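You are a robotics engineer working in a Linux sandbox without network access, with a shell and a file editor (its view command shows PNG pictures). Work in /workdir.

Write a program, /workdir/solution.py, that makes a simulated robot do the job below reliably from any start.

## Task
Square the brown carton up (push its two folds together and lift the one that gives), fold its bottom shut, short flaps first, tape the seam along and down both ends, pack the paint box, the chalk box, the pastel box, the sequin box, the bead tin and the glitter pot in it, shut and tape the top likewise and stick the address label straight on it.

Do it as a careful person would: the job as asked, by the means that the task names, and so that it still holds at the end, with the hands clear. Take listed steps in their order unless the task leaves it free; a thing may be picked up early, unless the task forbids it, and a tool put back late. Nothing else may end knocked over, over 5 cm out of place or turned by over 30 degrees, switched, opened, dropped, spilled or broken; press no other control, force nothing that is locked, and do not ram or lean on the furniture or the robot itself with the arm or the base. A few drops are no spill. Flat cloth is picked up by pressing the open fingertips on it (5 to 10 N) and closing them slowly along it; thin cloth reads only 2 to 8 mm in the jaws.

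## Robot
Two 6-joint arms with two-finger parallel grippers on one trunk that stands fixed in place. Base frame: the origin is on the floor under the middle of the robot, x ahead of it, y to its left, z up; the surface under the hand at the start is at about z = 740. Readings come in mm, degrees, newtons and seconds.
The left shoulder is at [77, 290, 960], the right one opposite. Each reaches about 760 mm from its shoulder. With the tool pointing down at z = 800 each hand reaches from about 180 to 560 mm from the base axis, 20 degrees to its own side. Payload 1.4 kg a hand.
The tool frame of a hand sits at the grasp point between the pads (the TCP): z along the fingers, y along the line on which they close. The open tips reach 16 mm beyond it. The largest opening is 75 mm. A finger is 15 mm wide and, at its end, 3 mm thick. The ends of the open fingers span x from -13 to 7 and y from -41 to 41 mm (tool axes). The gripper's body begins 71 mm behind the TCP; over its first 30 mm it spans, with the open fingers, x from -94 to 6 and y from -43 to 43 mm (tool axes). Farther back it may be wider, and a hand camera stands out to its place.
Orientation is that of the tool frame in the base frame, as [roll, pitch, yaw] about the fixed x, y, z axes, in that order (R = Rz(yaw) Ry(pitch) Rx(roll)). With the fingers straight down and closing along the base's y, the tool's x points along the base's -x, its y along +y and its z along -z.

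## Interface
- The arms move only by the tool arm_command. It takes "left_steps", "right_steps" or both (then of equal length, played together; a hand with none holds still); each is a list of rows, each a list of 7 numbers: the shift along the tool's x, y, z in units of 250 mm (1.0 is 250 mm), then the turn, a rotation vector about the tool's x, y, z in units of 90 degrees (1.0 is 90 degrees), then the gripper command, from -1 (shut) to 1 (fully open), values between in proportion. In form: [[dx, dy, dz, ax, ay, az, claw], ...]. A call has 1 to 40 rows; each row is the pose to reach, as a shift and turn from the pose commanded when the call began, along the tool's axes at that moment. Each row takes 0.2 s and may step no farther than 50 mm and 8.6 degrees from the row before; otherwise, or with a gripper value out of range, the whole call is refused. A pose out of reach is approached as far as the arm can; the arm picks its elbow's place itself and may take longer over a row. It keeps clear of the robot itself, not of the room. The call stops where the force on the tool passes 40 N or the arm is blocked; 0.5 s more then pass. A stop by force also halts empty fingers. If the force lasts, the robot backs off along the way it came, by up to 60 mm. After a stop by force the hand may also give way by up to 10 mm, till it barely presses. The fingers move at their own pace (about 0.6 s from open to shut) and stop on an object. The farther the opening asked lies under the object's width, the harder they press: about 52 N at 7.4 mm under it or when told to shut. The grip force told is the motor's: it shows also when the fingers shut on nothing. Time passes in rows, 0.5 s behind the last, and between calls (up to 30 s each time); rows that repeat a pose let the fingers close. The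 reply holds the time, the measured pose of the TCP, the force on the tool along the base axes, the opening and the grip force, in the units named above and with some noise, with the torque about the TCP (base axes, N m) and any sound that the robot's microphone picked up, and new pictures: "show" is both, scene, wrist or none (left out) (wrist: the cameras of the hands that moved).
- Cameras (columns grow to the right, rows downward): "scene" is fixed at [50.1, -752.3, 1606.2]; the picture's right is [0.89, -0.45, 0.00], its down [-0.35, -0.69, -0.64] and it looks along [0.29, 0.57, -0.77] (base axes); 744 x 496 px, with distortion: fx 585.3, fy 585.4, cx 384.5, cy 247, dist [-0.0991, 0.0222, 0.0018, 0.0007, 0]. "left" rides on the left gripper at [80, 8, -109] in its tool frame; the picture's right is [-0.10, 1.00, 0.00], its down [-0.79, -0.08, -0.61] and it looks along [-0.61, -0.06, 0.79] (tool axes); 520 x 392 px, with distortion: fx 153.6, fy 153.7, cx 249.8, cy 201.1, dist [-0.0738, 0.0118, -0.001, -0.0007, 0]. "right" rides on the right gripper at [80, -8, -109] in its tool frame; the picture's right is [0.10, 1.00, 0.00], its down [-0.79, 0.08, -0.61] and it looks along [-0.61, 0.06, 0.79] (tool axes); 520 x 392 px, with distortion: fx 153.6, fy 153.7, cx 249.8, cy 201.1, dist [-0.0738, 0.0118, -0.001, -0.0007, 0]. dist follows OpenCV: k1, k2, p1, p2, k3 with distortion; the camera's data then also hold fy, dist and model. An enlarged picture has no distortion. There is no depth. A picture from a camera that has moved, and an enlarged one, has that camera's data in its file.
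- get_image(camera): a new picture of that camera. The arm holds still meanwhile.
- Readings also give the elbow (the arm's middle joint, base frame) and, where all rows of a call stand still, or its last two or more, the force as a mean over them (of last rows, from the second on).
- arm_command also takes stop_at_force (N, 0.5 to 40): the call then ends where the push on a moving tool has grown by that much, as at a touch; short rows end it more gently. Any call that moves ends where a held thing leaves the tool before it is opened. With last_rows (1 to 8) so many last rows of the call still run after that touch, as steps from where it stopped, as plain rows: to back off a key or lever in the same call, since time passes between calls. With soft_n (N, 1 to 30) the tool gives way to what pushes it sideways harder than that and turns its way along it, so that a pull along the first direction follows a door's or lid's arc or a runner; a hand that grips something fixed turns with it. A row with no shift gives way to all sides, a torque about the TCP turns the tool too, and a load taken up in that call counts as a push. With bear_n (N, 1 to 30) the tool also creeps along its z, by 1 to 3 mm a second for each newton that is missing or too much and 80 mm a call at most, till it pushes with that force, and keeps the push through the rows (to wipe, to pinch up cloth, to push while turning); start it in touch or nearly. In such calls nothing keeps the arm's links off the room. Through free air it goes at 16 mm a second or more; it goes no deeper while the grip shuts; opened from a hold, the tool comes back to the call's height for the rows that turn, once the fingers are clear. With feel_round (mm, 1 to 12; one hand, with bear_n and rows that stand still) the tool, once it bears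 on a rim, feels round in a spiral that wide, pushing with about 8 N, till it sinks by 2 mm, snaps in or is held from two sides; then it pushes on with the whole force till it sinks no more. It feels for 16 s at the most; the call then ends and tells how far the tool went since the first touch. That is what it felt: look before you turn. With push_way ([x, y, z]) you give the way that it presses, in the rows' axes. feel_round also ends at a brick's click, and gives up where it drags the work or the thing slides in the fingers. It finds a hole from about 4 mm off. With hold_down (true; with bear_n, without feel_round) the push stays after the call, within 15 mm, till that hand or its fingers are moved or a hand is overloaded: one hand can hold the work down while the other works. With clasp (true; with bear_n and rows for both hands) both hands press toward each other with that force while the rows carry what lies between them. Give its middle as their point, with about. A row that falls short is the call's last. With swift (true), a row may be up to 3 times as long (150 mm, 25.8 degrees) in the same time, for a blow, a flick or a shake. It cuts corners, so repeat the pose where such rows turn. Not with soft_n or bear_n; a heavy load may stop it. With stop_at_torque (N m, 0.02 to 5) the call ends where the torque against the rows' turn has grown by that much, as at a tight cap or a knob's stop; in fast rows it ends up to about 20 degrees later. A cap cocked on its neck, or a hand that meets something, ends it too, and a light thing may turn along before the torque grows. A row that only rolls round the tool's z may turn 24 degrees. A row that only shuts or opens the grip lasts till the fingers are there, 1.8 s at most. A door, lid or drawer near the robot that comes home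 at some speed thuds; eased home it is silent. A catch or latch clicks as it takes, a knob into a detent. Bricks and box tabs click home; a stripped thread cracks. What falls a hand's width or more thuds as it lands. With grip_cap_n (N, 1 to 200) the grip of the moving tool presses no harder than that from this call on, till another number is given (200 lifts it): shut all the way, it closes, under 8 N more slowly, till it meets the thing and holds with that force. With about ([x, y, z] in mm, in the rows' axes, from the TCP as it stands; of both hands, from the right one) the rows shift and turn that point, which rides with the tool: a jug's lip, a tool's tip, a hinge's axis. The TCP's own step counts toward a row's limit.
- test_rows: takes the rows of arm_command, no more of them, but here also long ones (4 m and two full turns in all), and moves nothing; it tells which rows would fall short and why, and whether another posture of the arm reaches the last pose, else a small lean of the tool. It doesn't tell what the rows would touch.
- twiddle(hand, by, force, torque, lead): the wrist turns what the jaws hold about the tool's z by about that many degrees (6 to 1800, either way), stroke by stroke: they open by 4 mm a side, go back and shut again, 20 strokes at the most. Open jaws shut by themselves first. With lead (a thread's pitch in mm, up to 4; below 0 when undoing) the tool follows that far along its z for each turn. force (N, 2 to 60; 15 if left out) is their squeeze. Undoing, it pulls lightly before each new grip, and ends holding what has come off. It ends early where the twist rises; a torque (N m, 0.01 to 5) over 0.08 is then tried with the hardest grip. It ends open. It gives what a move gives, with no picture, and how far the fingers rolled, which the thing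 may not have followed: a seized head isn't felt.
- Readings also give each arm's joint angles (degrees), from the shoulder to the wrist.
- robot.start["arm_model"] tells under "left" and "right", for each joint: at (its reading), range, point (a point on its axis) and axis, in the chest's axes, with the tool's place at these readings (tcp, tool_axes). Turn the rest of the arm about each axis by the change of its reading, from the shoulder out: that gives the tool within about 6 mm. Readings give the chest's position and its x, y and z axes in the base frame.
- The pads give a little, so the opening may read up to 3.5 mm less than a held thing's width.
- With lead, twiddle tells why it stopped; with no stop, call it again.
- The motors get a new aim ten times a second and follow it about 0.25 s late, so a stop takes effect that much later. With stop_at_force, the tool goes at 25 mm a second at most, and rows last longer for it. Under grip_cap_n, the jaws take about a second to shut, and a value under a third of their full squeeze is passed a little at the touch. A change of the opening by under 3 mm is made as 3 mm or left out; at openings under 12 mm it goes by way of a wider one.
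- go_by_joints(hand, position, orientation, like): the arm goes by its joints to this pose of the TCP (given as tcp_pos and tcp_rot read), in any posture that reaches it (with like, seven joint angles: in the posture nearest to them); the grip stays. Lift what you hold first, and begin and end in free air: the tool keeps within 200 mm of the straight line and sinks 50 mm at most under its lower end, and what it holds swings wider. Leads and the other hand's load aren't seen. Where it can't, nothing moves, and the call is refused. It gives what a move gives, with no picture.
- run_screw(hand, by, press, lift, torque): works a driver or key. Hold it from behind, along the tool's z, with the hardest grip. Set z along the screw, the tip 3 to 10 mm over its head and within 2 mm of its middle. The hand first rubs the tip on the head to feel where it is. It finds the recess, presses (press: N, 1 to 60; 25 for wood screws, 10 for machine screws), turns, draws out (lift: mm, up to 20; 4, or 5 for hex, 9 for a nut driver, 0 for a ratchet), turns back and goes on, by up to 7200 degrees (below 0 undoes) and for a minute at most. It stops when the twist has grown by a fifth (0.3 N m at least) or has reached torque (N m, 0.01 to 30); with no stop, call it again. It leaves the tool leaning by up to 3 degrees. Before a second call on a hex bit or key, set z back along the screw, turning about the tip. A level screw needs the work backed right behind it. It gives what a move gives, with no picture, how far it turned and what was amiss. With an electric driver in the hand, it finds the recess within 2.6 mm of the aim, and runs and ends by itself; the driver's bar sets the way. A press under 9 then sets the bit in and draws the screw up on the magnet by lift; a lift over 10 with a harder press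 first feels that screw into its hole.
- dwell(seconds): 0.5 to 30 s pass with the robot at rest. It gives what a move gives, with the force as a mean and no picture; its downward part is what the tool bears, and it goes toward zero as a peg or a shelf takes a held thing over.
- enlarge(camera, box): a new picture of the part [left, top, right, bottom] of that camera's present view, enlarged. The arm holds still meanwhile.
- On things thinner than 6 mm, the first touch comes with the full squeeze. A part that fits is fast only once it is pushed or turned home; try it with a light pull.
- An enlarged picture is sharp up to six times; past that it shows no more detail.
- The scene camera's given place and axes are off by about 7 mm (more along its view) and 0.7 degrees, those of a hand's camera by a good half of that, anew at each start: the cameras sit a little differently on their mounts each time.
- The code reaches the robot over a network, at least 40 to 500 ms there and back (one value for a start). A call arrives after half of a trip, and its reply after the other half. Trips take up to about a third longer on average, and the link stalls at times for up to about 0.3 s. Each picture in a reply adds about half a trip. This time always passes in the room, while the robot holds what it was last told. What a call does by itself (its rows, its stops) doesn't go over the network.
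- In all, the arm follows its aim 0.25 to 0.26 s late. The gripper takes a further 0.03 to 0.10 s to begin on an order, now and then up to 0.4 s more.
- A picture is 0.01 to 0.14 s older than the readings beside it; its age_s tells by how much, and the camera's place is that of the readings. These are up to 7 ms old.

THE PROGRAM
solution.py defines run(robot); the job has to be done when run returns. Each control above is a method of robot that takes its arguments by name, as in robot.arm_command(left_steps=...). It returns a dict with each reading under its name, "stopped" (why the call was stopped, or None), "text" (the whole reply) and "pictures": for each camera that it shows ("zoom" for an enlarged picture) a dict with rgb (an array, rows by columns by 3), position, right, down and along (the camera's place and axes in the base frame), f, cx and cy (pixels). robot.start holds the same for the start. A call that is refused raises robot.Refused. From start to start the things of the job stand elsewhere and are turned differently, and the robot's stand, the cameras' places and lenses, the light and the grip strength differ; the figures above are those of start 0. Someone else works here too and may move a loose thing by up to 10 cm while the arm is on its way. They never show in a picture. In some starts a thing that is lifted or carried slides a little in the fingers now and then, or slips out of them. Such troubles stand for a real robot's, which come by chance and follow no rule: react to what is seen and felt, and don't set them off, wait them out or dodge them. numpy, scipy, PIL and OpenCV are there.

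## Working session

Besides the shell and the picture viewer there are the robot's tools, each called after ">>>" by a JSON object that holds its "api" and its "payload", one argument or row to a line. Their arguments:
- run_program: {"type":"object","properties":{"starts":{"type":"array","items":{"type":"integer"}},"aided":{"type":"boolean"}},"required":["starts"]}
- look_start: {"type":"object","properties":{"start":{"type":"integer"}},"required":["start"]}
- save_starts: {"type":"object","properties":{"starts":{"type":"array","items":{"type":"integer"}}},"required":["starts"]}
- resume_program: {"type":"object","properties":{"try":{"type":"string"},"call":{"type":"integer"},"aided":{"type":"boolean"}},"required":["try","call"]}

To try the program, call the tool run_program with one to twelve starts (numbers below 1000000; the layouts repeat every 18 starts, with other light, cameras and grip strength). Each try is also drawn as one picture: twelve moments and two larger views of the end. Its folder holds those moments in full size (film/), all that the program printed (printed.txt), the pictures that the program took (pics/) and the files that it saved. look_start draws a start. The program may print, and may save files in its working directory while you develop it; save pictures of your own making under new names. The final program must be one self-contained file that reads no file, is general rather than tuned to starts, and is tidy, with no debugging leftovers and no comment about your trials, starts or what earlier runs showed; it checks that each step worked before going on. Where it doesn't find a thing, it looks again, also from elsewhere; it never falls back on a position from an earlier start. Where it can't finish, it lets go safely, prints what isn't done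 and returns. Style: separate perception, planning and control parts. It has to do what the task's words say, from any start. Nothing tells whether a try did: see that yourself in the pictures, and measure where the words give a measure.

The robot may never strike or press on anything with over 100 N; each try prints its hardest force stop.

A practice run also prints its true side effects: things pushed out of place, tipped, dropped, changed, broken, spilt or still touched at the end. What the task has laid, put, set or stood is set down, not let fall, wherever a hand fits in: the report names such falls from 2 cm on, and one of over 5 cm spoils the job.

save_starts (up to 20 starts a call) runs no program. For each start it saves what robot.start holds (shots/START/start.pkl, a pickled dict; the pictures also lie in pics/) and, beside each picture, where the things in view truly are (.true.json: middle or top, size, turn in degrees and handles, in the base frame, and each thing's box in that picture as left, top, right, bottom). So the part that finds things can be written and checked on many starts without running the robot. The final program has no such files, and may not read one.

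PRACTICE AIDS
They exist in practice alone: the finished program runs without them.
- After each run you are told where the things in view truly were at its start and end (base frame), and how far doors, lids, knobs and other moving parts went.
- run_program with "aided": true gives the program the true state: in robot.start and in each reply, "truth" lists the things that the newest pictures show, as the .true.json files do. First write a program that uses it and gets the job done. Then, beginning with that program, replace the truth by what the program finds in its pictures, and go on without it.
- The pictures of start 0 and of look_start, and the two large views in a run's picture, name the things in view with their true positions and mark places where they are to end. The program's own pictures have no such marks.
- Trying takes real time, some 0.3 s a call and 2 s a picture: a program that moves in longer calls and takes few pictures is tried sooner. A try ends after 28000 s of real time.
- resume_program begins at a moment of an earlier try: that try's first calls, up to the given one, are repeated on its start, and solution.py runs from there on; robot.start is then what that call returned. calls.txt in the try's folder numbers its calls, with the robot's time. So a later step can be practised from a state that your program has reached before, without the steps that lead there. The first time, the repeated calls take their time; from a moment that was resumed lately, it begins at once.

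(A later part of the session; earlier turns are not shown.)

```bash
cd /workdir && wc -l m/*.py && cat m/h_job.py
```

```text
   171 m/a_geo.py
   163 m/b_body.py
   146 m/c_things.py
   537 m/d_see.py
   196 m/e_plan.py
   440 m/e_plan2.py
   179 m/f_control.py
   271 m/g_job.py
   559 m/h_job.py
  2662 total
SHORT_YAW, PACKING_YAW = -5.0, -27.0  # how the carton stands for its short bottom flaps, and for packing and its short top flaps
CREASE_SETS = 20.0  # seconds for which a fold is held
FLIP_OFFSET = 38.0  # how far from the middle of its walls the carton is held to be turned over


class Job(Bench):
    def __init__(self, robot):
        super().__init__(robot)
        self.station = self.gun_home = self.grip = None
        self.packed, self.reaches, self.label_laid = [], dict.fromkeys(GOODS, 0), False

    def steps(self):
        def closing(end):
            return [(f'fold the short {end} flaps', self.fold_short_flaps), (f'fold the long {end} flaps', self.fold_long_flaps),
                    (f'tape the {end}', self.tape)]

        return ([('calibrate', self.calibrate), ('find the things', self.survey), ('square the carton up', self.square_up),
                 ('stand it bottom up', self.stand_up)] + closing('bottom') + [('turn the carton over', self.turn_over)]
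                + [(f'pack the {good.name}', lambda good=good: self.pack(good)) for good in GOODS]
                + closing('top') + [('put the tape gun back', self.return_gun), ('stick the label on', self.stick_label)])

    def attempt(self, name, step):
        """Does a step; after a trouble it lets go and begins the step anew, with fresh looks. Tells whether it got done."""
        for again in range(6):
            try:
                if again:
                    self.let_go()
                step()
                return True
            except Exception as trouble:
                print(f'Trying to {name}: {trouble}')
                say('  TROUBLE', self.rig.robot.n, repr(trouble), traceback.format_exc().count('File'), [f.name + ':%d' % f.lineno for f in traceback.extract_tb(trouble.__traceback__)])
        return False

    def stand_back(self):
        self.let_go()
        for hand in HANDS:
            self.park(hand)

    # ------------------------------------------------------------------------------------------------ squaring up
    def square_up(self):
        lifts = itertools.cycle(((0, 0), (-2, 1), (0, 3), (1.5, 4)))
        for attempt in range(9):
            self.see_tube()
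            if 84 <= self.tube.shear <= 104:
                return
            if not self.make_room():
                continue
            if self.tube.shear >= AJAR:
                self.push_over(136, 3 + 2 * attempt)
            else:
                offset, more = next(lifts)
                self.break_open(offset, min(FOLD_GIVES + more, strongest_push(self.tube.frame)))
        raise Trouble('the carton does not stay square')

    def make_room(self):
        """Moves the tape gun from where the right hand has to go, or the tube to a better place; tells if neither was needed."""
        cramped = squaring_room(self.planner, self.tube.frame).min() < (0 if self.tube.shear < FLAT else -20)
        goal = plan_tube_place(self.planner, self.tube) if cramped else self.tube.frame
        room = [Box.spanning(goal, (-70, -LENGTH / 2 - WIDTH - 35, 0), (70, 0, 100))] + Tube(goal, 2).boxes() * int(cramped)
        if any((box.distance(apply_each(self.gun, GUN_BALLS[:, :3])) < GUN_BALLS[:, 3]).any() for box in room):
            self.reach_gun()
            self.move_gun(room + self.tube.boxes())
        elif cramped:
            self.drag(plan_tube_drag(self.planner, self.tube, goal), WIDTH * sin(self.tube.shear))
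            self.set_tube(Tube(goal, self.tube.shear / 2))
        else:
            return True
        return False

    def break_open(self, offset, force):
        """Pushes the two folds together and lifts the right one as it gives. `offset` is added to the right tips' height."""
        left, right, across = self.arms['left'], self.arms['right'], self.tube.frame[:3, 1]
        stop, low_stop = plan_stop(self.planner, self.tube, self.tube.shear < FLAT), plan_stop(self.planner, self.tube, False)
        lift, forces = plan_lift(self.planner, self.tube, force)

        def squeeze(tool, push):
            holding = low_stop[1] if tool[2, 3] > TABLE + 150 else stop[1]
            self.move({'left': Path.through(holding, -min(8 + push @ across, 20) * EZ - max(push @ across - 7, 0) * across),
                       'right': Path.through(tool, push)}, step=6, turn=3, hold=2)
            return apply(tool, FINGERTIP) - right.tip

        self.go('left', stop[0], 0)
        self.go('right', lift[0], 0)
        self.move({'left': raised(stop[1], 12), 'right': raised(lift[1], 12)}, step=12)
        self.move({'left': Path.through(stop[1], -5 * EZ), 'right': Path.through(lift[1], -4 * EZ)}, step=3, hold=2)
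        arc, trim = raised(lift[2:], right.tip[2] - TABLE + offset), 0
        for _ in range(3):
            trim += 0.7 * (squeeze(shifted(arc[0], trim * EZ - 10 * across), 0 * across)[2] - trim)
        arc = shifted(arc, -across * (across @ squeeze(raised(arc[0], trim), 4 * across)))
        reached = next((k for k in range(len(arc)) if norm(squeeze(raised(arc[k], trim / (1 + k)), forces[k])) > 25), len(arc) - 1)
        say('   spans', reached, norm(left.tip - right.tip))
        if reached > 7 and norm(left.tip - right.tip) < LENGTH + WIDTH - 38:
            self.rig.wait(3)
            self.move({'right': shifted(arc[reached:7:-1], 8 * (EZ - across))}, step=8)
            self.set_tube(self.tube._replace(shear=45))
        else:
            for tool in arc[reached::-2]:
                squeeze(tool, 5 * across)
        self.move({'left': raised(left.goal, 4), 'right': shifted(right.goal, -20 * across)}, step=6)
        self.move({'left': low_stop[2], 'right': raised(right.goal, 50)}, step=12)

    def push_over(self, shear, seconds):
        """Leans the tube well past square and holds it there, since it springs back."""
        shears = np.r_[np.linspace(min(self.tube.shear, 90) - 6, 96, 5), STOP_UNTIL, 114, 124, shear]
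        stop, (push, forces) = plan_stop(self.planner, self.tube, False), plan_shear(self.planner, self.tube, shears, FULL_OPENING)
        self.go('left', stop[0], 0)
        self.go('right', push[0], FULL_OPENING)
        self.move({'left': raised(stop[1], 12), 'right': push[1]}, step=12)
        self.move({'left': Path.through(stop[1], -4 * EZ)}, step=3, hold=1)
        self.move({'right': Path.through(push[2:8], forces[2:8])}, step=10, hold=2)
        self.move({'left': stop[2]}, step=15)
        self.set_tube(self.tube._replace(shear=STOP_UNTIL))
        self.park('left')
        self.move({'right': Path.through(push[8:], forces[8:])}, step=6, hold=2)
        self.rig.wait(seconds)
        self.move({'right': Path.through(push[:5:-1], forces[:5:-1] / 2)}, step=8)
        self.move({'right': shifted(push[6], rotate(self.tube.frame, ((0, -35, 20), (0, -80, 50))))}, step=12)
        self.set_tube(self.tube._replace(shear=90))

    # ------------------------------------------------------------------------------------------------ carrying the carton
    def carry(self, frames, rolls, half, body, spin, weight=0.7):
        """Takes the carton between the fingertips of both hands through these frames and rolls, and lets go of it."""
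        def carton_at(frames, rolls):
            return [Box.spanning(turned(frames, EY, rolls), *body)]

        plans = {hand: plan_clasp(self.planner, hand, frames, rolls, half, spin, carton_at) for hand in HANDS}
        for hand in HANDS:
            self.go(hand, plans[hand][0], 0)
        self.move({hand: plans[hand][1] for hand in HANDS}, step=15)
        squeeze = {hand: -SIDE[hand] * (6 + weight / 2) * frames[:, :3, 1] for hand in HANDS}
        self.move({hand: Path.through(plans[hand][2], squeeze[hand][0]) for hand in HANDS}, step=5, hold=2)
        across = apply(inv(frames[0]), self.arms['left'].tip) - apply(inv(frames[0]), self.arms['right'].tip)
        gripped = np.all(np.abs(across - 2 * half * EY) < (25, 12, 25))
        if gripped:
            self.move({hand: Path.through(plans[hand][3:-3], squeeze[hand][1:-1] + EZ * weight / 2) for hand in HANDS}, step=10, turn=4)
            self.move({hand: Path.through(plans[hand][-3], squeeze[hand][-1]) for hand in HANDS}, step=5, hold=2)
        out = [-2, -1] if gripped else [1, 0]
        self.move({hand: plans[hand][out] for hand in HANDS}, step=8)
        return gripped

    def stand_up(self):
        for _ in range(3):
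            if self.carton is None:
                self.square_up()
                self.station = plan_station(self.planner, self.sheet)
                grasp = self.tube.frame @ pose(vec(0, -cos(self.tube.shear), sin(self.tube.shear)) * WIDTH / 2 + EZ * CARD / 2)
                goal = level_pose(*self.station, TABLE, SHORT_YAW)
                frames = np.concatenate([raised(grasp, vec(0, 25)), raised(goal, vec(*[175] * 7, ON_FLAPS + 8, ON_FLAPS - 3))])
                size = vec(ON_FLAPS, (LENGTH + CARD) / 2, (WIDTH + CARD) / 2)
                if not self.carry(frames, np.r_[0, 0, np.linspace(0, 92, 7), 92, 92], size[1], (-size, size), -35):
                    continue
                self.set_carton(Carton(goal, ON_FLAPS, np.zeros(4)))
            self.see_carton()
            if self.carton.flaps.max() < 35:
                return
            self.set_tube(Tube(self.carton.frame, 90))
            self.carton = None
        raise Trouble('the carton could not be stood up')

    def turn_over(self):
        """Rolls the carton end over end, held by its long walls near the open end; its weight takes it the last of the way."""
        height = ON_FLAPS - FLIP_OFFSET
        size = vec((LENGTH + CARD) / 2, (WIDTH + CARD) / 2)
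        for _ in range(3):
            self.see_carton()
            grasp = turned(self.carton.facing(45).frame, EZ, -90)
            goal = level_pose(*self.station, TABLE, -18)
            down = ON_BOTTOM + FLIP_OFFSET
            frames = np.concatenate([raised(grasp, height + vec(0, 25)), raised(goal, vec(*[185] * 11, down + 25, down - 3))])
            rolls = -np.r_[0, 0, np.linspace(0, 150, 11), 150, 150]
            if self.carry(frames, rolls, size[1], ((*-size, -height), (*size, ON_BOTTOM + FLIP_OFFSET)), 15):
                self.set_carton(Carton(turned(goal, EZ, 90), ON_BOTTOM, np.zeros(4)))
                return self.turn_to(self.open_place())
        raise Trouble('the carton could not be taken by its sides')

    def open_place(self):
        """Where the carton belongs until its short flaps are folded."""
        if self.carton.middle == ON_FLAPS:
            return level_pose(*self.station, TABLE, SHORT_YAW)
        return level_pose(*packing_place(self.station, self.sheet), TABLE, PACKING_YAW)

    def turn_to(self, goal):
        """Slides the open carton to this frame and keeps it square, held by its upright long flaps."""
        for attempt in range(6):
            self.see_carton()
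            self.set_carton(self.carton.facing(yaw_of(goal)))
            distance, angle = gap(self.carton.frame, goal)
            if abs(self.carton.skew) > 8.5 and angle < 25:
                plans, result = plan_unskew(self.planner, self.carton, 8 + 6 * attempt), self.carton._replace(skew=0.0)
            elif distance > 16 or angle > 5:
                plans, result = dict([plan_turn(self.planner, self.carton, goal)]), self.carton._replace(frame=goal)
            else:
                return
            for hand, poses in plans.items():
                self.pinch_flap(hand, poses)
            self.move({hand: poses[2:-1] for hand, poses in plans.items()}, step=10, turn=3, hold=2)
            self.set_carton(result)
            for hand in plans:
                self.release_flap(hand)
        raise Trouble('the carton could not be set right')

    def pinch_flap(self, hand, poses):
        self.go(hand, poses, 44)
        self.move({hand: poses[1]}, step=12, hold=1)
        if self.rig.grip(hand, 0) < 1:
            self.rig.grip(hand, 44)
            raise Trouble('the fingers missed the flap')

    def release_flap(self, hand):
        self.move({hand: self.arms[hand].goal}, hold=1)
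        self.rig.grip(hand, 44)
        self.move({hand: raised(self.arms[hand].goal, 60)}, step=15)
        self.rig.grip(hand, 0)

    def drag(self, plans, give=0.0):
        """Slides a thing under the fingertips, which go through these poses. It may first give way by `give`."""
        for hand, poses in plans.items():
            self.press(hand, poses[0], 8, 35 + give)
        pulls = {hand: 2.5 * unit(np.diff(apply(poses, FINGERTIP), axis=0)) - 8 * EZ for hand, poses in plans.items()}
        self.follow({hand: zip(plans[hand][1:], pulls[hand], itertools.repeat(-EZ)) for hand in plans}, 20, step=8, hold=1)
        self.move({hand: raised(self.arms[hand].tool, vec(0, 5, 40)) for hand in plans}, step=8)

    def slide_to(self, goal):
        """Slides the closed carton to this frame, clasped by its short walls."""
        size, height = vec(WIDTH + CARD, LENGTH + CARD) / 2, 80.0
        for _ in range(4):
            self.see_carton()
            self.set_carton(self.carton.facing(yaw_of(goal)))
            distance, angle = gap(self.carton.frame, goal)
            if distance < 20 and angle < 6:
                return
            frames = raised(between(self.carton.frame, goal, np.r_[0, np.linspace(0, 1, 7)]), height)
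            if self.carry(frames, np.zeros(8), size[1], ((*-size, -height), (*size, self.carton.top - height)), 0, 0):
                self.set_carton(self.carton._replace(frame=goal))
        raise Trouble('the carton could not be slid into place')

    # ------------------------------------------------------------------------------------------------ folding
    def fold(self, sides, last):
        """Folds two opposite flaps to this angle, one with each hand so that the pushes cancel, and holds them till the creases set."""
        sides = dict(zip(HANDS, sides))
        angles = np.linspace(np.clip(self.carton.flaps[list(sides.values())].min() - 10, 0, 60), last, int(last / 11))
        plans = {hand: plan_fold(self.planner, hand, self.carton, k, angles) for hand, k in sides.items()}
        for hand, (poses, _) in plans.items():
            self.go(hand, poses[0], 0)
        self.move({hand: poses[1] for hand, (poses, _) in plans.items()}, step=12)
        reached = self.follow({hand: zip(poses[2:], forces[2:]) for hand, (poses, forces) in plans.items()}, 12, step=8, hold=1)
        if reached == len(angles):
            self.rig.wait(CREASE_SETS)
        self.move({hand: poses[:reached + 2][::-1] for hand, (poses, _) in plans.items()}, step=14)
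        flaps = self.carton.flaps.copy()
        flaps[list(sides.values())] = 0.6 * angles[max(reached - 1, 0)]
        self.set_carton(self.carton._replace(flaps=flaps))

    def fold_short_flaps(self):
        for _ in range(3):
< truncated lines 268-290 >
...      self.see_gun()
            if max(plan_gun_grasp(self.planner, self.gun, grip)[1] for grip in (TAPING_GRIP, TURNING_GRIP)) > -6:
                return
            self.gun_home = self.gun if self.gun_home is None else self.gun_home
            self.drag({'right': plan_gun_pull(self.planner, self.gun)})
        raise Trouble('the tape gun lies out of reach')

    def take_gun(self, nominal):
        """Grips the lying gun by its handle and lifts it."""
        for _ in range(3):
            self.grip = plan_gun_grasp(self.planner, self.gun, nominal)[0]
            grasp = self.gun @ gun_grip(self.grip)
            self.go('right', raised(grasp, vec(70, 0)), 52)
            found = find_gun([self.rig.look('right', outline(gun_boxes(self.gun)))], self.gun)
            distance, angle = gap(found.value @ gun_grip(self.grip), grasp)
            if found.agreement > 0.4 and distance < 20 and angle < 8:
                self.set_gun(found.value)
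                grasp = self.gun @ gun_grip(self.grip)
                self.move({'right': raised(grasp, vec(45, 0))}, step=10, hold=2)
                if abs(self.rig.grip('right', 0) - 21) < 4:
                    self.gun_home = self.gun if self.gun_home is None else self.gun_home
                    self.lift('right', gun_load(self.grip), 90 * EZ)
                    self.obstacles['gun'] = []
                    return self.measure_grip()
                self.rig.grip('right', 52)
                self.move({'right': raised(grasp, 70)}, step=12)
            self.reach_gun()
        raise Trouble('the tape gun could not be gripped')

    def measure_grip(self):
        """The handle may slide in the fingers: sees how it lies in them now, if the camera is on the roll's side."""
        arm = self.arms['right']
        if arm.opening < 15:
            raise Trouble('the tape gun has slipped out')
        if self.grip[3] == TAPING_GRIP[3]:
            view = self.rig.look('right', drum(arm.tool @ inv(gun_grip(self.grip)) @ HUB, 65, 0, 1))
            found = find_grip(view, arm.tool, self.grip)
            say('   grip', self.grip, found)
            if found is not None:
                self.grip, arm.load = found, gun_load(found)

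    def lay_gun(self, place):
        self.go('right', raised(place @ gun_grip(self.grip), vec(70, 0)))
        self.measure_grip()
        grasp = place @ gun_grip(self.grip)
        self.set_down('right', grasp, 52)
        self.move({'right': raised(grasp, 70)}, step=12)
        self.set_gun(place)
        self.rig.grip('right', 0)

    def move_gun(self, keep_clear):
        """Lays the gun clear of these boxes, and turned so that it can be taken for taping."""
        place = plan_gun_place(self.planner, self.gun, keep_clear)
        self.take_gun(TURNING_GRIP)
        self.lay_gun(place)

    def fetch_gun(self):
        """Takes the gun with the camera on the roller's side, after turning it on the table if the wrist needs that."""
        for _ in range(3):
            self.reach_gun()
            if plan_gun_grasp(self.planner, self.gun, TAPING_GRIP)[1] >= -2:
                return self.take_gun(TAPING_GRIP)
            self.move_gun([block((*self.station - 165, TABLE), (*self.station + 165, 900))])
        raise Trouble('the tape gun could not be turned')

    def return_gun(self):
        for _ in range(3):
            self.reach_gun()
            distance, angle = gap(self.gun @ pose(GUN_CENTRE), self.gun_home @ pose(GUN_CENTRE))
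            if distance < 20 and angle < 10:
                return
            self.take_gun(TURNING_GRIP)
            self.lay_gun(self.gun_home)
        raise Trouble('the tape gun is not back in its place')

    # ------------------------------------------------------------------------------------------------ taping
    def hold_seam(self):
        """The left fingers press both long flaps flat."""
        self.fold_long_flaps()
        poses, openings, forces = plan_seam_hold(self.planner, self.carton, min(self.carton.flaps[[1, 3]].min() - 3, 75))
        self.go('left', poses, FULL_OPENING)
        self.move({'left': poses[1]}, step=10, hold=1)
        for tool, opening, force in zip(poses[2:], openings[2:], forces[2:]):
            self.move({'left': Path.through(tool, -force * EZ)}, step=6, hold=1, opening=opening)
        self.move({'left': Path.through(poses[-1], -22 * EZ)}, step=6, hold=2)
        self.set_carton(self.carton._replace(flaps=np.full(4, 90.0)))
        self.see_carton(['right'], low='right')
        if self.carton.flaps[[1, 3]].min() < 76:
            raise Trouble('the long flaps do not go down')
        self.set_carton(self.carton._replace(flaps=np.full(4, 90.0)))

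    def press(self, hand, tool, force, height=35.0):
        self.go(hand, raised(tool, height), 0)
        self.move({hand: raised(tool, 8)}, step=10)
        self.move({hand: Path.through(tool, -force * EZ)}, step=4, hold=2)

    def lift_off(self, hand, height=35):
        self.move({hand: raised(self.arms[hand].goal, vec(3, height))}, step=8)

    def roll(self, tracker, stations, steady=True):
        """Takes the roller through stations: y, z, the handle's slope, and the push along y and z.

        Tape that is laid is heard to come off the roll; where it is not, the roller presses harder.
        """
        tracker.point, silent = place_of(inv(gun_grip(self.grip))), 0
        for y, z, slope, *push in stations:
            tool, self.rig.heard = taping_pose(self.carton, y, z, slope) @ gun_grip(self.grip), ''
            force = rotate(self.carton.frame, (0, *push)) * (1 + 0.15 * min(silent, 3))
            for _ in range(3):
                self.move({'right': tracker.path(tool, force, force * steady)}, step=8, turn=3, hold=1)
                e = rotate(inv(self.carton.frame), apply(self.arms['right'].tool, tracker.point) - apply(self.arms['right'].goal, tracker.point))
                say('   roll', self.rig.robot.n, vec(y, z, slope).round(), 'off', e.round(), 'shift', rotate(inv(self.carton.frame), tracker.shift).round(), 'trim', rotate(inv(self.carton.frame), tracker.trim), self.rig.heard)
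                if not steady or tracker.learn() < 5:
                    break
            silent = 0 if 'rip' in self.rig.heard else silent + 1
            if steady and y - self.along_seam(tracker) > 28:
                raise Trouble('the roller is caught')

    def along_seam(self, tracker):
        """Where the roller is along the seam."""
        return apply(inv(self.carton.frame), apply(self.arms['right'].tool, tracker.point) - tracker.shift)[1]

    def mount_edge(self, tracker, wall):
        """Raises the roller till it has got from the wall onto the top; pressed down any sooner, it would shove the carton."""
        for z in (10, 15, 21, 27):
            self.roll(tracker, [(-wall + 16, z, UPRIGHT, 1.2, -1.2)], False)
            if self.along_seam(tracker) > -wall + 15:
                return
        raise Trouble('the roller does not get onto the top')

    def tape(self):
        self.hold_seam()
        self.fetch_gun()
        gun_place, wall = self.gun, (LENGTH + CARD) / 2 + ROLLER
        ys = vec(-55, 0, 40, 80, 120, wall, wall)
        gun_way = taping_pose(self.carton, ys, vec(*[ROLLER] * 5, -10, -DOWN_THE_ENDS), slope_at(ys)) @ gun_grip(self.grip)
        side = plan_press(self.planner, 'left', raised(self.carton.frame, self.carton.top), [(59, 87, 0)], (-140, 38, -20), gun_way)[0]
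        self.go('right', taping_pose(self.carton, -wall - 22, 25, UPRIGHT) @ gun_grip(self.grip))
        self.measure_grip()
        tracker = Tracker(self.arms['right'], gain=0.6)
        self.roll(tracker, [(-wall - 14, -DOWN_THE_ENDS, UPRIGHT, 0, 0)])
        self.roll(tracker, [(-wall, z, UPRIGHT, 4.5, 0) for z in np.linspace(-DOWN_THE_ENDS, -12, 4)])
        self.roll(tracker, [(-wall, -4, UPRIGHT, 3.8, 0)], False)
        self.mount_edge(tracker, wall)
        self.roll(tracker, [(y, ROLLER, UPRIGHT, 0, -5.5) for y in (-112, -95, -76)])
        self.lift_off('left')
        self.press('left', side, 22)
        for ys in (np.linspace(-55, 30, 5), np.linspace(50, 112, 4)):
            self.measure_grip()
            self.roll(tracker, [(y, ROLLER, slope_at(y), 0, -5.5) for y in ys])
        self.roll(tracker, [(wall - 12, ROLLER, LEANING, 0, -5), (wall - 4, 9, LEANING, -3.5, -3.5), (wall, -1, LEANING, -4.5, 0)], False)
        self.roll(tracker, [(wall, z, LEANING, -5, 0) for z in np.linspace(-10, -DOWN_THE_ENDS, 4)])
        self.roll(tracker, [(wall + out, z, slope, 0, 0) for out, z, slope in ((14, -DOWN_THE_ENDS, 42), (23, -38, 62), (29, 5, 78), (30, 68, 80))], False)
        self.lift_off('left', 60)
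        self.lay_gun(gun_place)
        self.check_tape()

    def check_tape(self):
        self.see_carton(low='left')
        if self.carton.flaps[[1, 3]].min() < 76:
            raise Trouble('the tape does not hold the flaps')
        views = []
        for pitch, turn in ((35, 32), (48, 15), (28, 48)):
            views += [self.view_along_seam('left', pitch), self.view_of_far_end(pitch - 10, turn)]
            say('   tape', taped_shares(views, self.carton))
            if min(taped_shares(views, self.carton)) > 0.85:
                return
        raise Trouble('the tape does not run along the whole seam and down both ends')

    # ------------------------------------------------------------------------------------------------ packing
    def pack(self, good):
        """A good that has been lifted before may have slipped into the carton."""
        if self.obstacles[good.name] or not self.is_in_carton(good):
            self.fetch(good)
        self.packed.append(good)

    def fetch(self, good):
        for _ in range(6):
            self.turn_to(self.open_place())
            self.obstacles['packed'] = [other.box(packed_pose(self.carton, other)) for other in self.packed]
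            self.see_good(good)
            pick = plan_pick(self.planner, good, self.goods[good], packed_pose(self.carton, good, 9))
            say('   pick', pick.margin, pick.width, pick.here[:3, 2] * 57)
            self.reaches[good] += 1
            if pick.margin < min(3 * self.reaches[good] - 10, 0):
                self.bring_nearer(good)
            elif self.take(good, pick):
                return self.put(pick, plan_way_in(self.planner, pick, self.carton))
        raise Trouble(f'the {good.name} could not be packed')

    def bring_nearer(self, good):
        """Sets a good that is too far away or hemmed in where it is easy to take; the carton makes way if need be."""
        for attempt in range(3):
            pick = plan_pick(self.planner, good, self.goods[good], plan_staging(self.planner, good), True)
            say('   stage', pick.margin, pick.width, pick.here[:3, 2] * 57)
            if pick.margin >= -5 - 2 * attempt:
                break
            if attempt == 2:
                raise Trouble(f'the {good.name} lies out of reach')
            self.turn_to(plan_aside(self.planner, self.carton, place_of(self.goods[good])))
        if self.take(good, pick):
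            self.put(pick, raised(pick.there, vec(60, 30)))
            self.set_good(good, pick.there @ inv(pick.grip))

    def take(self, good, pick):
        """Grips and lifts the good, if a last look shows it in its place; tells whether it did."""
        frame = self.goods[good]
        self.go('left', backed(pick.here, vec(70, 0)), min(pick.width + 20, FULL_OPENING))
        found = find_good([self.rig.look('left', drum(frame, 70, 0, 30))], good, frame, 12)
        shift = place_of(found.value - frame)
        say('   last look', shift, '%.2f %.2f' % found[1:], _d(found.value, self.rig.robot.fresh.get(good.name)))
        if found.agreement < 0.25 or norm(shift) > 14:
            return False
        self.move({'left': backed(shifted(pick.here, shift), vec(35, 0))}, step=10, hold=2)
        self.rig.grip('left', 0)
        self.check_grip('left', pick.width)
        self.lift('left', good_load(good, pick), -70 * pick.here[:3, 2])
        self.obstacles[good.name] = []
        return True

    def put(self, pick, way):
        """Takes the good down this way, sets it down and comes back up."""
        self.go('left', np.concatenate([way, [pick.there]]))
        self.check_grip('left', pick.width)
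        self.move({'left': way[1:]}, step=12, turn=3, hold=1)
        self.check_grip('left', pick.width)
        self.set_down('left', pick.there, pick.width + 7)
        self.move({'left': way[::-1]}, step=12, turn=4)
        self.rig.grip('left', 0)

    # ------------------------------------------------------------------------------------------------ the label
    def stick_label(self):
        if not self.label_laid:
            self.see_label()
            self.slide_to(labelling_place(self.station, self.label))
            self.lay_label(self.take_label())
        label = self.see_label_over_carton(label_place(self.carton), 0)
        for tool in plan_press(self.planner, 'left', label, vec((38, 0, -38), 0, 0), (-120, 50, 0)):
            self.press('left', tool, 8)
            self.lift_off('left')

    def take_label(self):
        """Pinches the label's free end and peels it off the feeder; tells the hand's roll."""
        self.see_label()
        roll, poses = plan_label_pinch(self.planner, self.label, label_place(self.carton))
        self.go('right', poses, 30)
        self.move({'right': poses[1]}, step=8, hold=2)
        self.rig.grip('right', 0)
        self.lift('right', label_load(roll), 70 * EZ)
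        return roll

    def lay_label(self, roll):
        """Lays the label down far end first. The left hand holds that end while the right one lets go."""
        right, place = self.arms['right'], label_place(self.carton)
        held = inv(label_tool(pose(), LABEL_PINCH, 0, 0, roll))
        self.go('right', label_tool(label_place(self.carton, -1), *LAYING[0], roll))
        aimed = place @ inv(self.see_label_over_carton(right.tool @ held, 8)) @ right.tool @ held
        way = label_tool(aimed, *LAYING.T, roll)
        press = plan_press(self.planner, 'left', place, [(35, 0, 0)], (-120, 45, 0), way[-1:])[0]
        self.go('right', way)
        self.go('left', raised(press, 90), 0)
        self.move({'right': way[:2]}, step=8, hold=3)
        self.move({'right': way[2:]}, step=4, turn=3, hold=2)
        self.press('left', press, 8)
        self.label_laid, right.load = True, NO_LOAD
        self.rig.grip('right', 12)
        self.move({'right': label_tool(aimed, vec(-95, -110), vec(22, 70), 24, roll)}, step=6)
        self.lift_off('left')
        self.rig.grip('right', 0)


def run(robot):
    job = Job(robot)
    steps = job.steps()
    for index, (name, step) in enumerate(steps):
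        if not job.attempt(name, step):
            print('Not done: ' + '; '.join(name for name, _ in steps[index:]))
            break
    else:
        print('The carton is packed, taped and labelled.')
    job.attempt('take the hands clear', job.stand_back)
```

```bash
cd /workdir && sed -n 186,218p m/h_job.py && cat m/g_job.py
```

```text
            self.see_carton()
            self.set_carton(self.carton.facing(yaw_of(goal)))
            distance, angle = gap(self.carton.frame, goal)
            if abs(self.carton.skew) > 8.5 and angle < 25:
                plans, result = plan_unskew(self.planner, self.carton, 8 + 6 * attempt), self.carton._replace(skew=0.0)
            elif distance > 16 or angle > 5:
                plans, result = dict([plan_turn(self.planner, self.carton, goal)]), self.carton._replace(frame=goal)
            else:
                return
            for hand, poses in plans.items():
                self.pinch_flap(hand, poses)
            self.move({hand: poses[2:-1] for hand, poses in plans.items()}, step=10, turn=3, hold=2)
            self.set_carton(result)
            for hand in plans:
                self.release_flap(hand)
        raise Trouble('the carton could not be set right')

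    def pinch_flap(self, hand, poses):
        self.go(hand, poses, 44)
        self.move({hand: poses[1]}, step=12, hold=1)
        if self.rig.grip(hand, 0) < 1:
            self.rig.grip(hand, 44)
            raise Trouble('the fingers missed the flap')

    def release_flap(self, hand):
        self.move({hand: self.arms[hand].goal}, hold=1)
        self.rig.grip(hand, 44)
        self.move({hand: raised(self.arms[hand].goal, 60)}, step=15)
        self.rig.grip(hand, 0)

    def drag(self, plans, give=0.0):
        """Slides a thing under the fingertips, which go through these poses. It may first give way by `give`."""
        for hand, poses in plans.items():
# ======================================================================================================= the job
def block(low, high):
    return Box.spanning(pose(), low, high)


def spread_out(points, factor):
    return points.mean(0) + (points - points.mean(0)) * factor


def outline(boxes):
    return np.concatenate(corners_of(boxes))


class Hands:
    """Free-air moves and looks: planning and control put together."""

    def __init__(self, robot):
        self.rig = Rig(robot)
        self.arms = self.rig.arms
        self.planner = Planner(self.arms)
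        self.obstacles = self.planner.obstacles

    def move(self, paths, **options):
        stopped = self.rig.move(paths, **options)
        if stopped:
            raise Trouble(f'a move was stopped: {stopped}')

    def go(self, hand, poses, opening=None, **gauge_options):
        """Takes the hand through free air to a pose, or to the first of several. An idle arm that is in their way is parked."""
        arm, second, poses = self.arms[hand], self.arms[OTHER[hand]], np.reshape(poses, (-1, 4, 4))
        if arm.adrift:
            self.rig.anchor(hand)
        goal, widest = poses[0], max(arm.opening, opening or 0)
        gauge = self.planner.gauge(hand, widest, **gauge_options)
        way = None if second.idle and gauge.from_other(inverse(hand, poses)[0]).min() < 0 else self.planner.route(hand, goal, gauge)
        if way is None and second.idle:
            self.park(second.hand)
            way = self.planner.route(hand, goal, self.planner.gauge(hand, widest, **gauge_options))
        if way is None:
            raise Trouble(f'no free way for the {hand} arm')
        self.move({hand: way}, hold=1, opening=opening)
        self.rig.anchor(hand)

    def park(self, hand):
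        way = self.planner.route(hand, tip_at(vec(290, 390 * SIDE[hand], 1060), tool_axes((15 * SIDE[hand], 70, 0))))
        if way is not None:
            self.move({hand: way})

    def check_grip(self, hand, width):
        if abs(self.arms[hand].opening - width + 1) > 4.5:
            raise Trouble(f'the {hand} hand does not hold what it should')

    def lift(self, hand, load, way):
        """Lifts what the fingers have gripped."""
        arm = self.arms[hand]
        arm.load, arm.way_back = load, shifted(arm.goal, (way, 0 * way))
        self.move({hand: shifted(arm.goal, (way / 5, way))}, step=9, hold=1)

    def set_down(self, hand, tool, opening):
        """Lowers what the hand holds till the tool is at this pose, and opens the fingers."""
        self.move({hand: raised(tool, 12)}, step=10)
        self.arms[hand].load = NO_LOAD
        self.move({hand: raised(tool, -2)}, step=4, hold=2)
        self.rig.grip(hand, opening)

    def let_go(self):
        """Takes both hands off whatever they touch; what they still carry goes back to where it was taken."""
        for hand, arm in self.arms.items():
            if arm.opening < arm.load.width - 8:
                arm.load = NO_LOAD
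            if arm.load.weight or arm.opening < arm.asked_opening + 1.5:
                self.rig.move({hand: self.planner.way_out(hand)}, step=12, hold=1)
            else:
                self.rig.move({hand: arm.tool}, hold=1)
                self.rig.grip(hand, max(arm.opening + 14, 30))
                self.rig.move({hand: backed(arm.tool, 45)}, step=12)
                self.rig.move({hand: self.planner.way_out(hand)}, step=12, hold=1)
        for hand, arm in self.arms.items():
            if arm.load.weight:
                self.go(hand, arm.way_back)
                self.set_down(hand, arm.way_back[1], arm.opening + 20)
                self.move({hand: arm.way_back[0]}, step=12)
            self.rig.grip(hand, 0)

    def view(self, hand, points, sight, **search_options):
        self.go(hand, self.planner.viewpoint(hand, points, sight, **search_options))
        return self.rig.look(hand, points)

    def view_from_above(self, hand, points, distance, attempt=0):
        """Each further attempt looks from another side."""
        facing = heading(points.mean(0) - vec(100, 330 * SIDE[hand], 0))
        turn, pitch, farther = ((0, 58, 1), (-30, 72, 1.15), (30, 48, 1.15), (0, 82, 1.3))[attempt % 4]
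        return self.view(hand, points, (facing + turn * SIDE[hand], pitch, distance * farther, 0))

    def follow(self, targets, tolerance, **options):
        """Moves the hands through their targets (see Tracker.path), letting them catch up at each; tells how many they reached."""
        trackers, rows = [Tracker(self.arms[hand], gain=0.7) for hand in targets], list(zip(*targets.values()))
        for reached, row in enumerate(rows):
            for _ in range(5):
                self.move({t.arm.hand: t.path(*target) for t, target in zip(trackers, row)}, **options)
                error = max([tracker.learn() for tracker in trackers])
                if error < 5:
                    break
            if error > tolerance:
                return reached
        return len(rows)


class Bench(Hands):
    """Keeps track of where the things are. Each see_ method looks, again and from elsewhere if need be."""
    ATTEMPTS = 4

    def __init__(self, robot):
        super().__init__(robot)
        self.sheet = self.tube = self.carton = self.gun = self.label = None
        self.goods = {}

    def look_for_sheet(self, hand, guess):
        """A view of the whole sheet from this hand, and the sheet's frame in it. `guess` is a frame, or None."""
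        region = np.vstack([grid((520, 700), (-420, -100, 300), (TABLE,)), grid((660, 840), (-420, -100, 300), (1000,))])
        for pitch in (30, 36, 24, 45, 30):
            points = region if guess is None else spread_out(sheet_corners(guess), 1.3)
            sight = (0.6 * heading(points.mean(0) - shoulder(hand)), pitch, 560 if guess is None else 480, 0)
            view = self.view(hand, points, sight, spread=(12, 6, 40, 15))
            plane, share = find_sheet(view)
            if share > 0.88 and guess is not None:
                return view, plane
            guess = plane if share > 0.65 else None
        raise Trouble('the instruction sheet was not found')

    def calibrate(self):
        """Measures the arms' errors by looking at the instruction sheet from many postures."""
        self.obstacles['unknown'] = [block((140, -900, TABLE), (1200, 900, 850))]
        self.obstacles['sheet'] = [block((490, -900, TABLE), (1200, 900, 1030))]
        sightings, target, plane = [], None, None
        for hand in ('right', 'left'):
            self.park(OTHER[hand])
            self.rig.grip(hand, 0)
            view, plane = self.look_for_sheet(hand, plane)
            self.obstacles['sheet'] = sheet_boxes(shifted(plane, -50 * EX))
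            target = target or SheetPrint(view, plane)
            facing, own = heading(place_of(plane) - shoulder(hand)), [target.sighting(view, plane)]
            for turn, pitch, distance, roll in ((-25, 25, 330, 75), (20, 55, 330, 80), (0, 60, 300, 0), (-20, 55, 330, -80),
                                                (25, 20, 330, -70), (0, 12, 330, 20)):
                view = self.view(hand, sheet_corners(plane), (facing + turn, pitch, distance, roll), spread=(12, 8, 40, 20))
                own.append(target.sighting(view, plane))
            own = [sighting for sighting in own if sighting]
            if len(own) < 4:
                raise Trouble(f'the {hand} camera saw too little of the instruction sheet')
            self.rig.lenses[hand].white = paper_white(own)
            sightings += own
        calibration, self.sheet, error = calibrate(sightings, plane)
        if error > 1.0:
            raise Trouble('the pictures of the instruction sheet do not agree')
        self.rig.recalibrate(calibration)
        self.obstacles['sheet'] = sheet_boxes(self.sheet)

    def hiders(self, *names):
        return corners_of([box for name in names for box in self.obstacles.get(name, [])])

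    def see(self, what, hands, points, distance, find, least=0.55):
        """`find` gets views of these points; gives what it finds once the pictures agree with that."""
        for attempt in range(self.ATTEMPTS):
            area = spread_out(points, 1 + 0.4 * attempt)
            found = find([self.view_from_above(hand, area, distance, attempt) for hand in hands])
            if found.agreement >= least and found.shown >= 0.6:
                return found.value
        raise Trouble(f'{what} was not found')

    def see_tube(self):
        points = grid((150, 600), (-400, 260), (TABLE,)) if self.tube is None else spread_out(outline(self.tube.boxes()), 1.25)
        self.set_tube(self.see('the carton', HANDS, points, 430, lambda views: find_tube(views, self.tube, self.hiders('gun'))))

    def set_tube(self, tube):
        self.tube, self.obstacles['carton'] = tube, tube.boxes()

    def around_carton(self):
        return spread_out(outline(self.carton._replace(flaps=np.minimum(self.carton.flaps, 40)).boxes()), 1.3)

    def view_along_seam(self, hand, pitch):
        return self.view(hand, self.around_carton(), (yaw_of(self.carton.frame) - 90 * SIDE[hand], pitch, 360, 0))

    def view_of_far_end(self, pitch, turn):
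        """The wall at the seam's right end faces away from the robot, so it is seen from the side."""
        wall = turned(self.carton.side(2), EX, -90)
        return self.view('right', apply_each(wall, grid((-85, 85), (-30, 50), (0,))), (heading(-wall[:3, 2]) - turn, pitch, 250, 0), spread=(12, 10, 40, 50))

    def see_carton(self, hands=HANDS, low=None):
        """The hand named by `low` adds a low view along the seam. Only in that do the long flaps stand out, so a change of theirs calls for it."""
        points, views = self.around_carton(), [self.view_along_seam(low, 22)] if low else []
        found = self.see('the carton', hands, points, 420, lambda more: find_carton(views + more, self.carton, self.hiders('gun')))
        if low or np.abs(found.flaps - self.carton.flaps)[[1, 3]].max() < 20:
            return self.set_carton(found)
        self.set_carton(self.carton._replace(frame=found.frame))
        self.see_carton(hands, 'left')

    def set_carton(self, carton):
        self.carton, self.obstacles['carton'] = carton, carton.boxes()

    def see_gun(self):
        if self.gun is None:
            self.set_gun(self.see('the tape gun', ['right'], grid((200, 650), (-600, -230), (TABLE,)), 430, find_gun, 0.3))
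        points = spread_out(outline(gun_boxes(self.gun)), 1.3)
        self.set_gun(self.see('the tape gun', ['right'], points, 320, lambda views: find_gun(views, self.gun, self.hiders('carton'))))

    def set_gun(self, gun):
        self.gun, self.obstacles['gun'] = gun, gun_boxes(gun)

    def see_label(self):
        hiders = [sheet_corners(self.sheet)]
        if self.label is None:
            points = grid((530, 820), (-600, -220), (TABLE + 40,))
            self.label = self.see('the label', ['right'], points, 400, lambda views: find_label(views, None, hiders))
        points = spread_out(feeder_box(self.label).corners(), 1.8)
        self.label = self.see('the label', ['right'], points, 270, lambda views: find_label(views, self.label, hiders))
        self.obstacles['feeder'] = [feeder_box(self.label)]

    def see_label_over_carton(self, guess, droop):
        views = []
        for attempt in range(self.ATTEMPTS):
            views.append(self.view_from_above('left', spread_out(label_corners(guess), 1.7), 260, attempt))
            found = find_label_over_carton(views, self.carton, guess, droop) if attempt else None
            say('   label', found and (flat_place(inv(guess) @ found.value), flat_place(found.value), found[1:]), self.rig.robot.fresh.get('address label'))
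            if found and found.agreement > 0.5:
                return found.value
        raise Trouble('the label is not over the carton')

    def search_goods(self, goods):
        """Finds these goods roughly, anywhere on the table's left."""
        views, area = [], grid((190, 470, 750), (80, 300, 540), (TABLE,))
        for attempt in range(self.ATTEMPTS):
            views.append(self.view_from_above('left', spread_out(area, 1 + 0.5 * (attempt > 1)), 440, attempt))
            found = {good: find_good(views, good, hiders=self.hiders('carton') + [sheet_corners(self.sheet)]) for good in goods if attempt}
            for good in [good for good in found if found[good].agreement >= 0.28 - 0.03 * attempt and found[good].shown > 0.6]:
                self.set_good(good, found[good].value)
                goods = [other for other in goods if other != good]
            if not goods:
                return
        raise Trouble(f'the {goods[0].name} was not found')

    def see_good(self, good):
        for attempt in range(self.ATTEMPTS):
            guess = self.goods[good]
            view = self.view_from_above('left', drum(guess, 110, 0, 30), 260, attempt)
            found = find_good([view], good, guess, 110, self.hiders('carton'))
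            if found.agreement >= 0.33 and found.shown > 0.85:
                return self.set_good(good, found.value)
            self.search_goods([good])
        raise Trouble(f'the {good.name} was not seen well')

    def is_in_carton(self, good):
        place = packed_pose(self.carton, good)
        for pitch, reach in ((88, 12), (80, 110), (88, 110)):
            view = self.view('left', drum(place, 130, 0, 30), (-40, pitch, 320, 0), spread=(40, 5, 30, 50))
            found = find_good([view], good, place, reach)
            say('   packed', flat_place(inv(place) @ found.value), found[1:], _d(found.value, self.rig.robot.fresh.get(good.name)))
            if found.agreement >= 0.14 and np.all(np.abs(place_of(inv(self.carton.frame) @ found.value)[:2]) < (WIDTH / 2, LENGTH / 2)):
                return True
        return False

    def set_good(self, good, frame):
        self.goods[good], self.obstacles[good.name] = frame, [good.box(frame)]

    def survey(self):
        self.see_tube()
        self.see_gun()
        self.see_label()
        self.search_goods(GOODS)
        self.obstacles['unknown'] = [block((0, 560, TABLE), (1200, 1200, 800)), block((0, -1200, TABLE), (1200, -640, 800))]
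```

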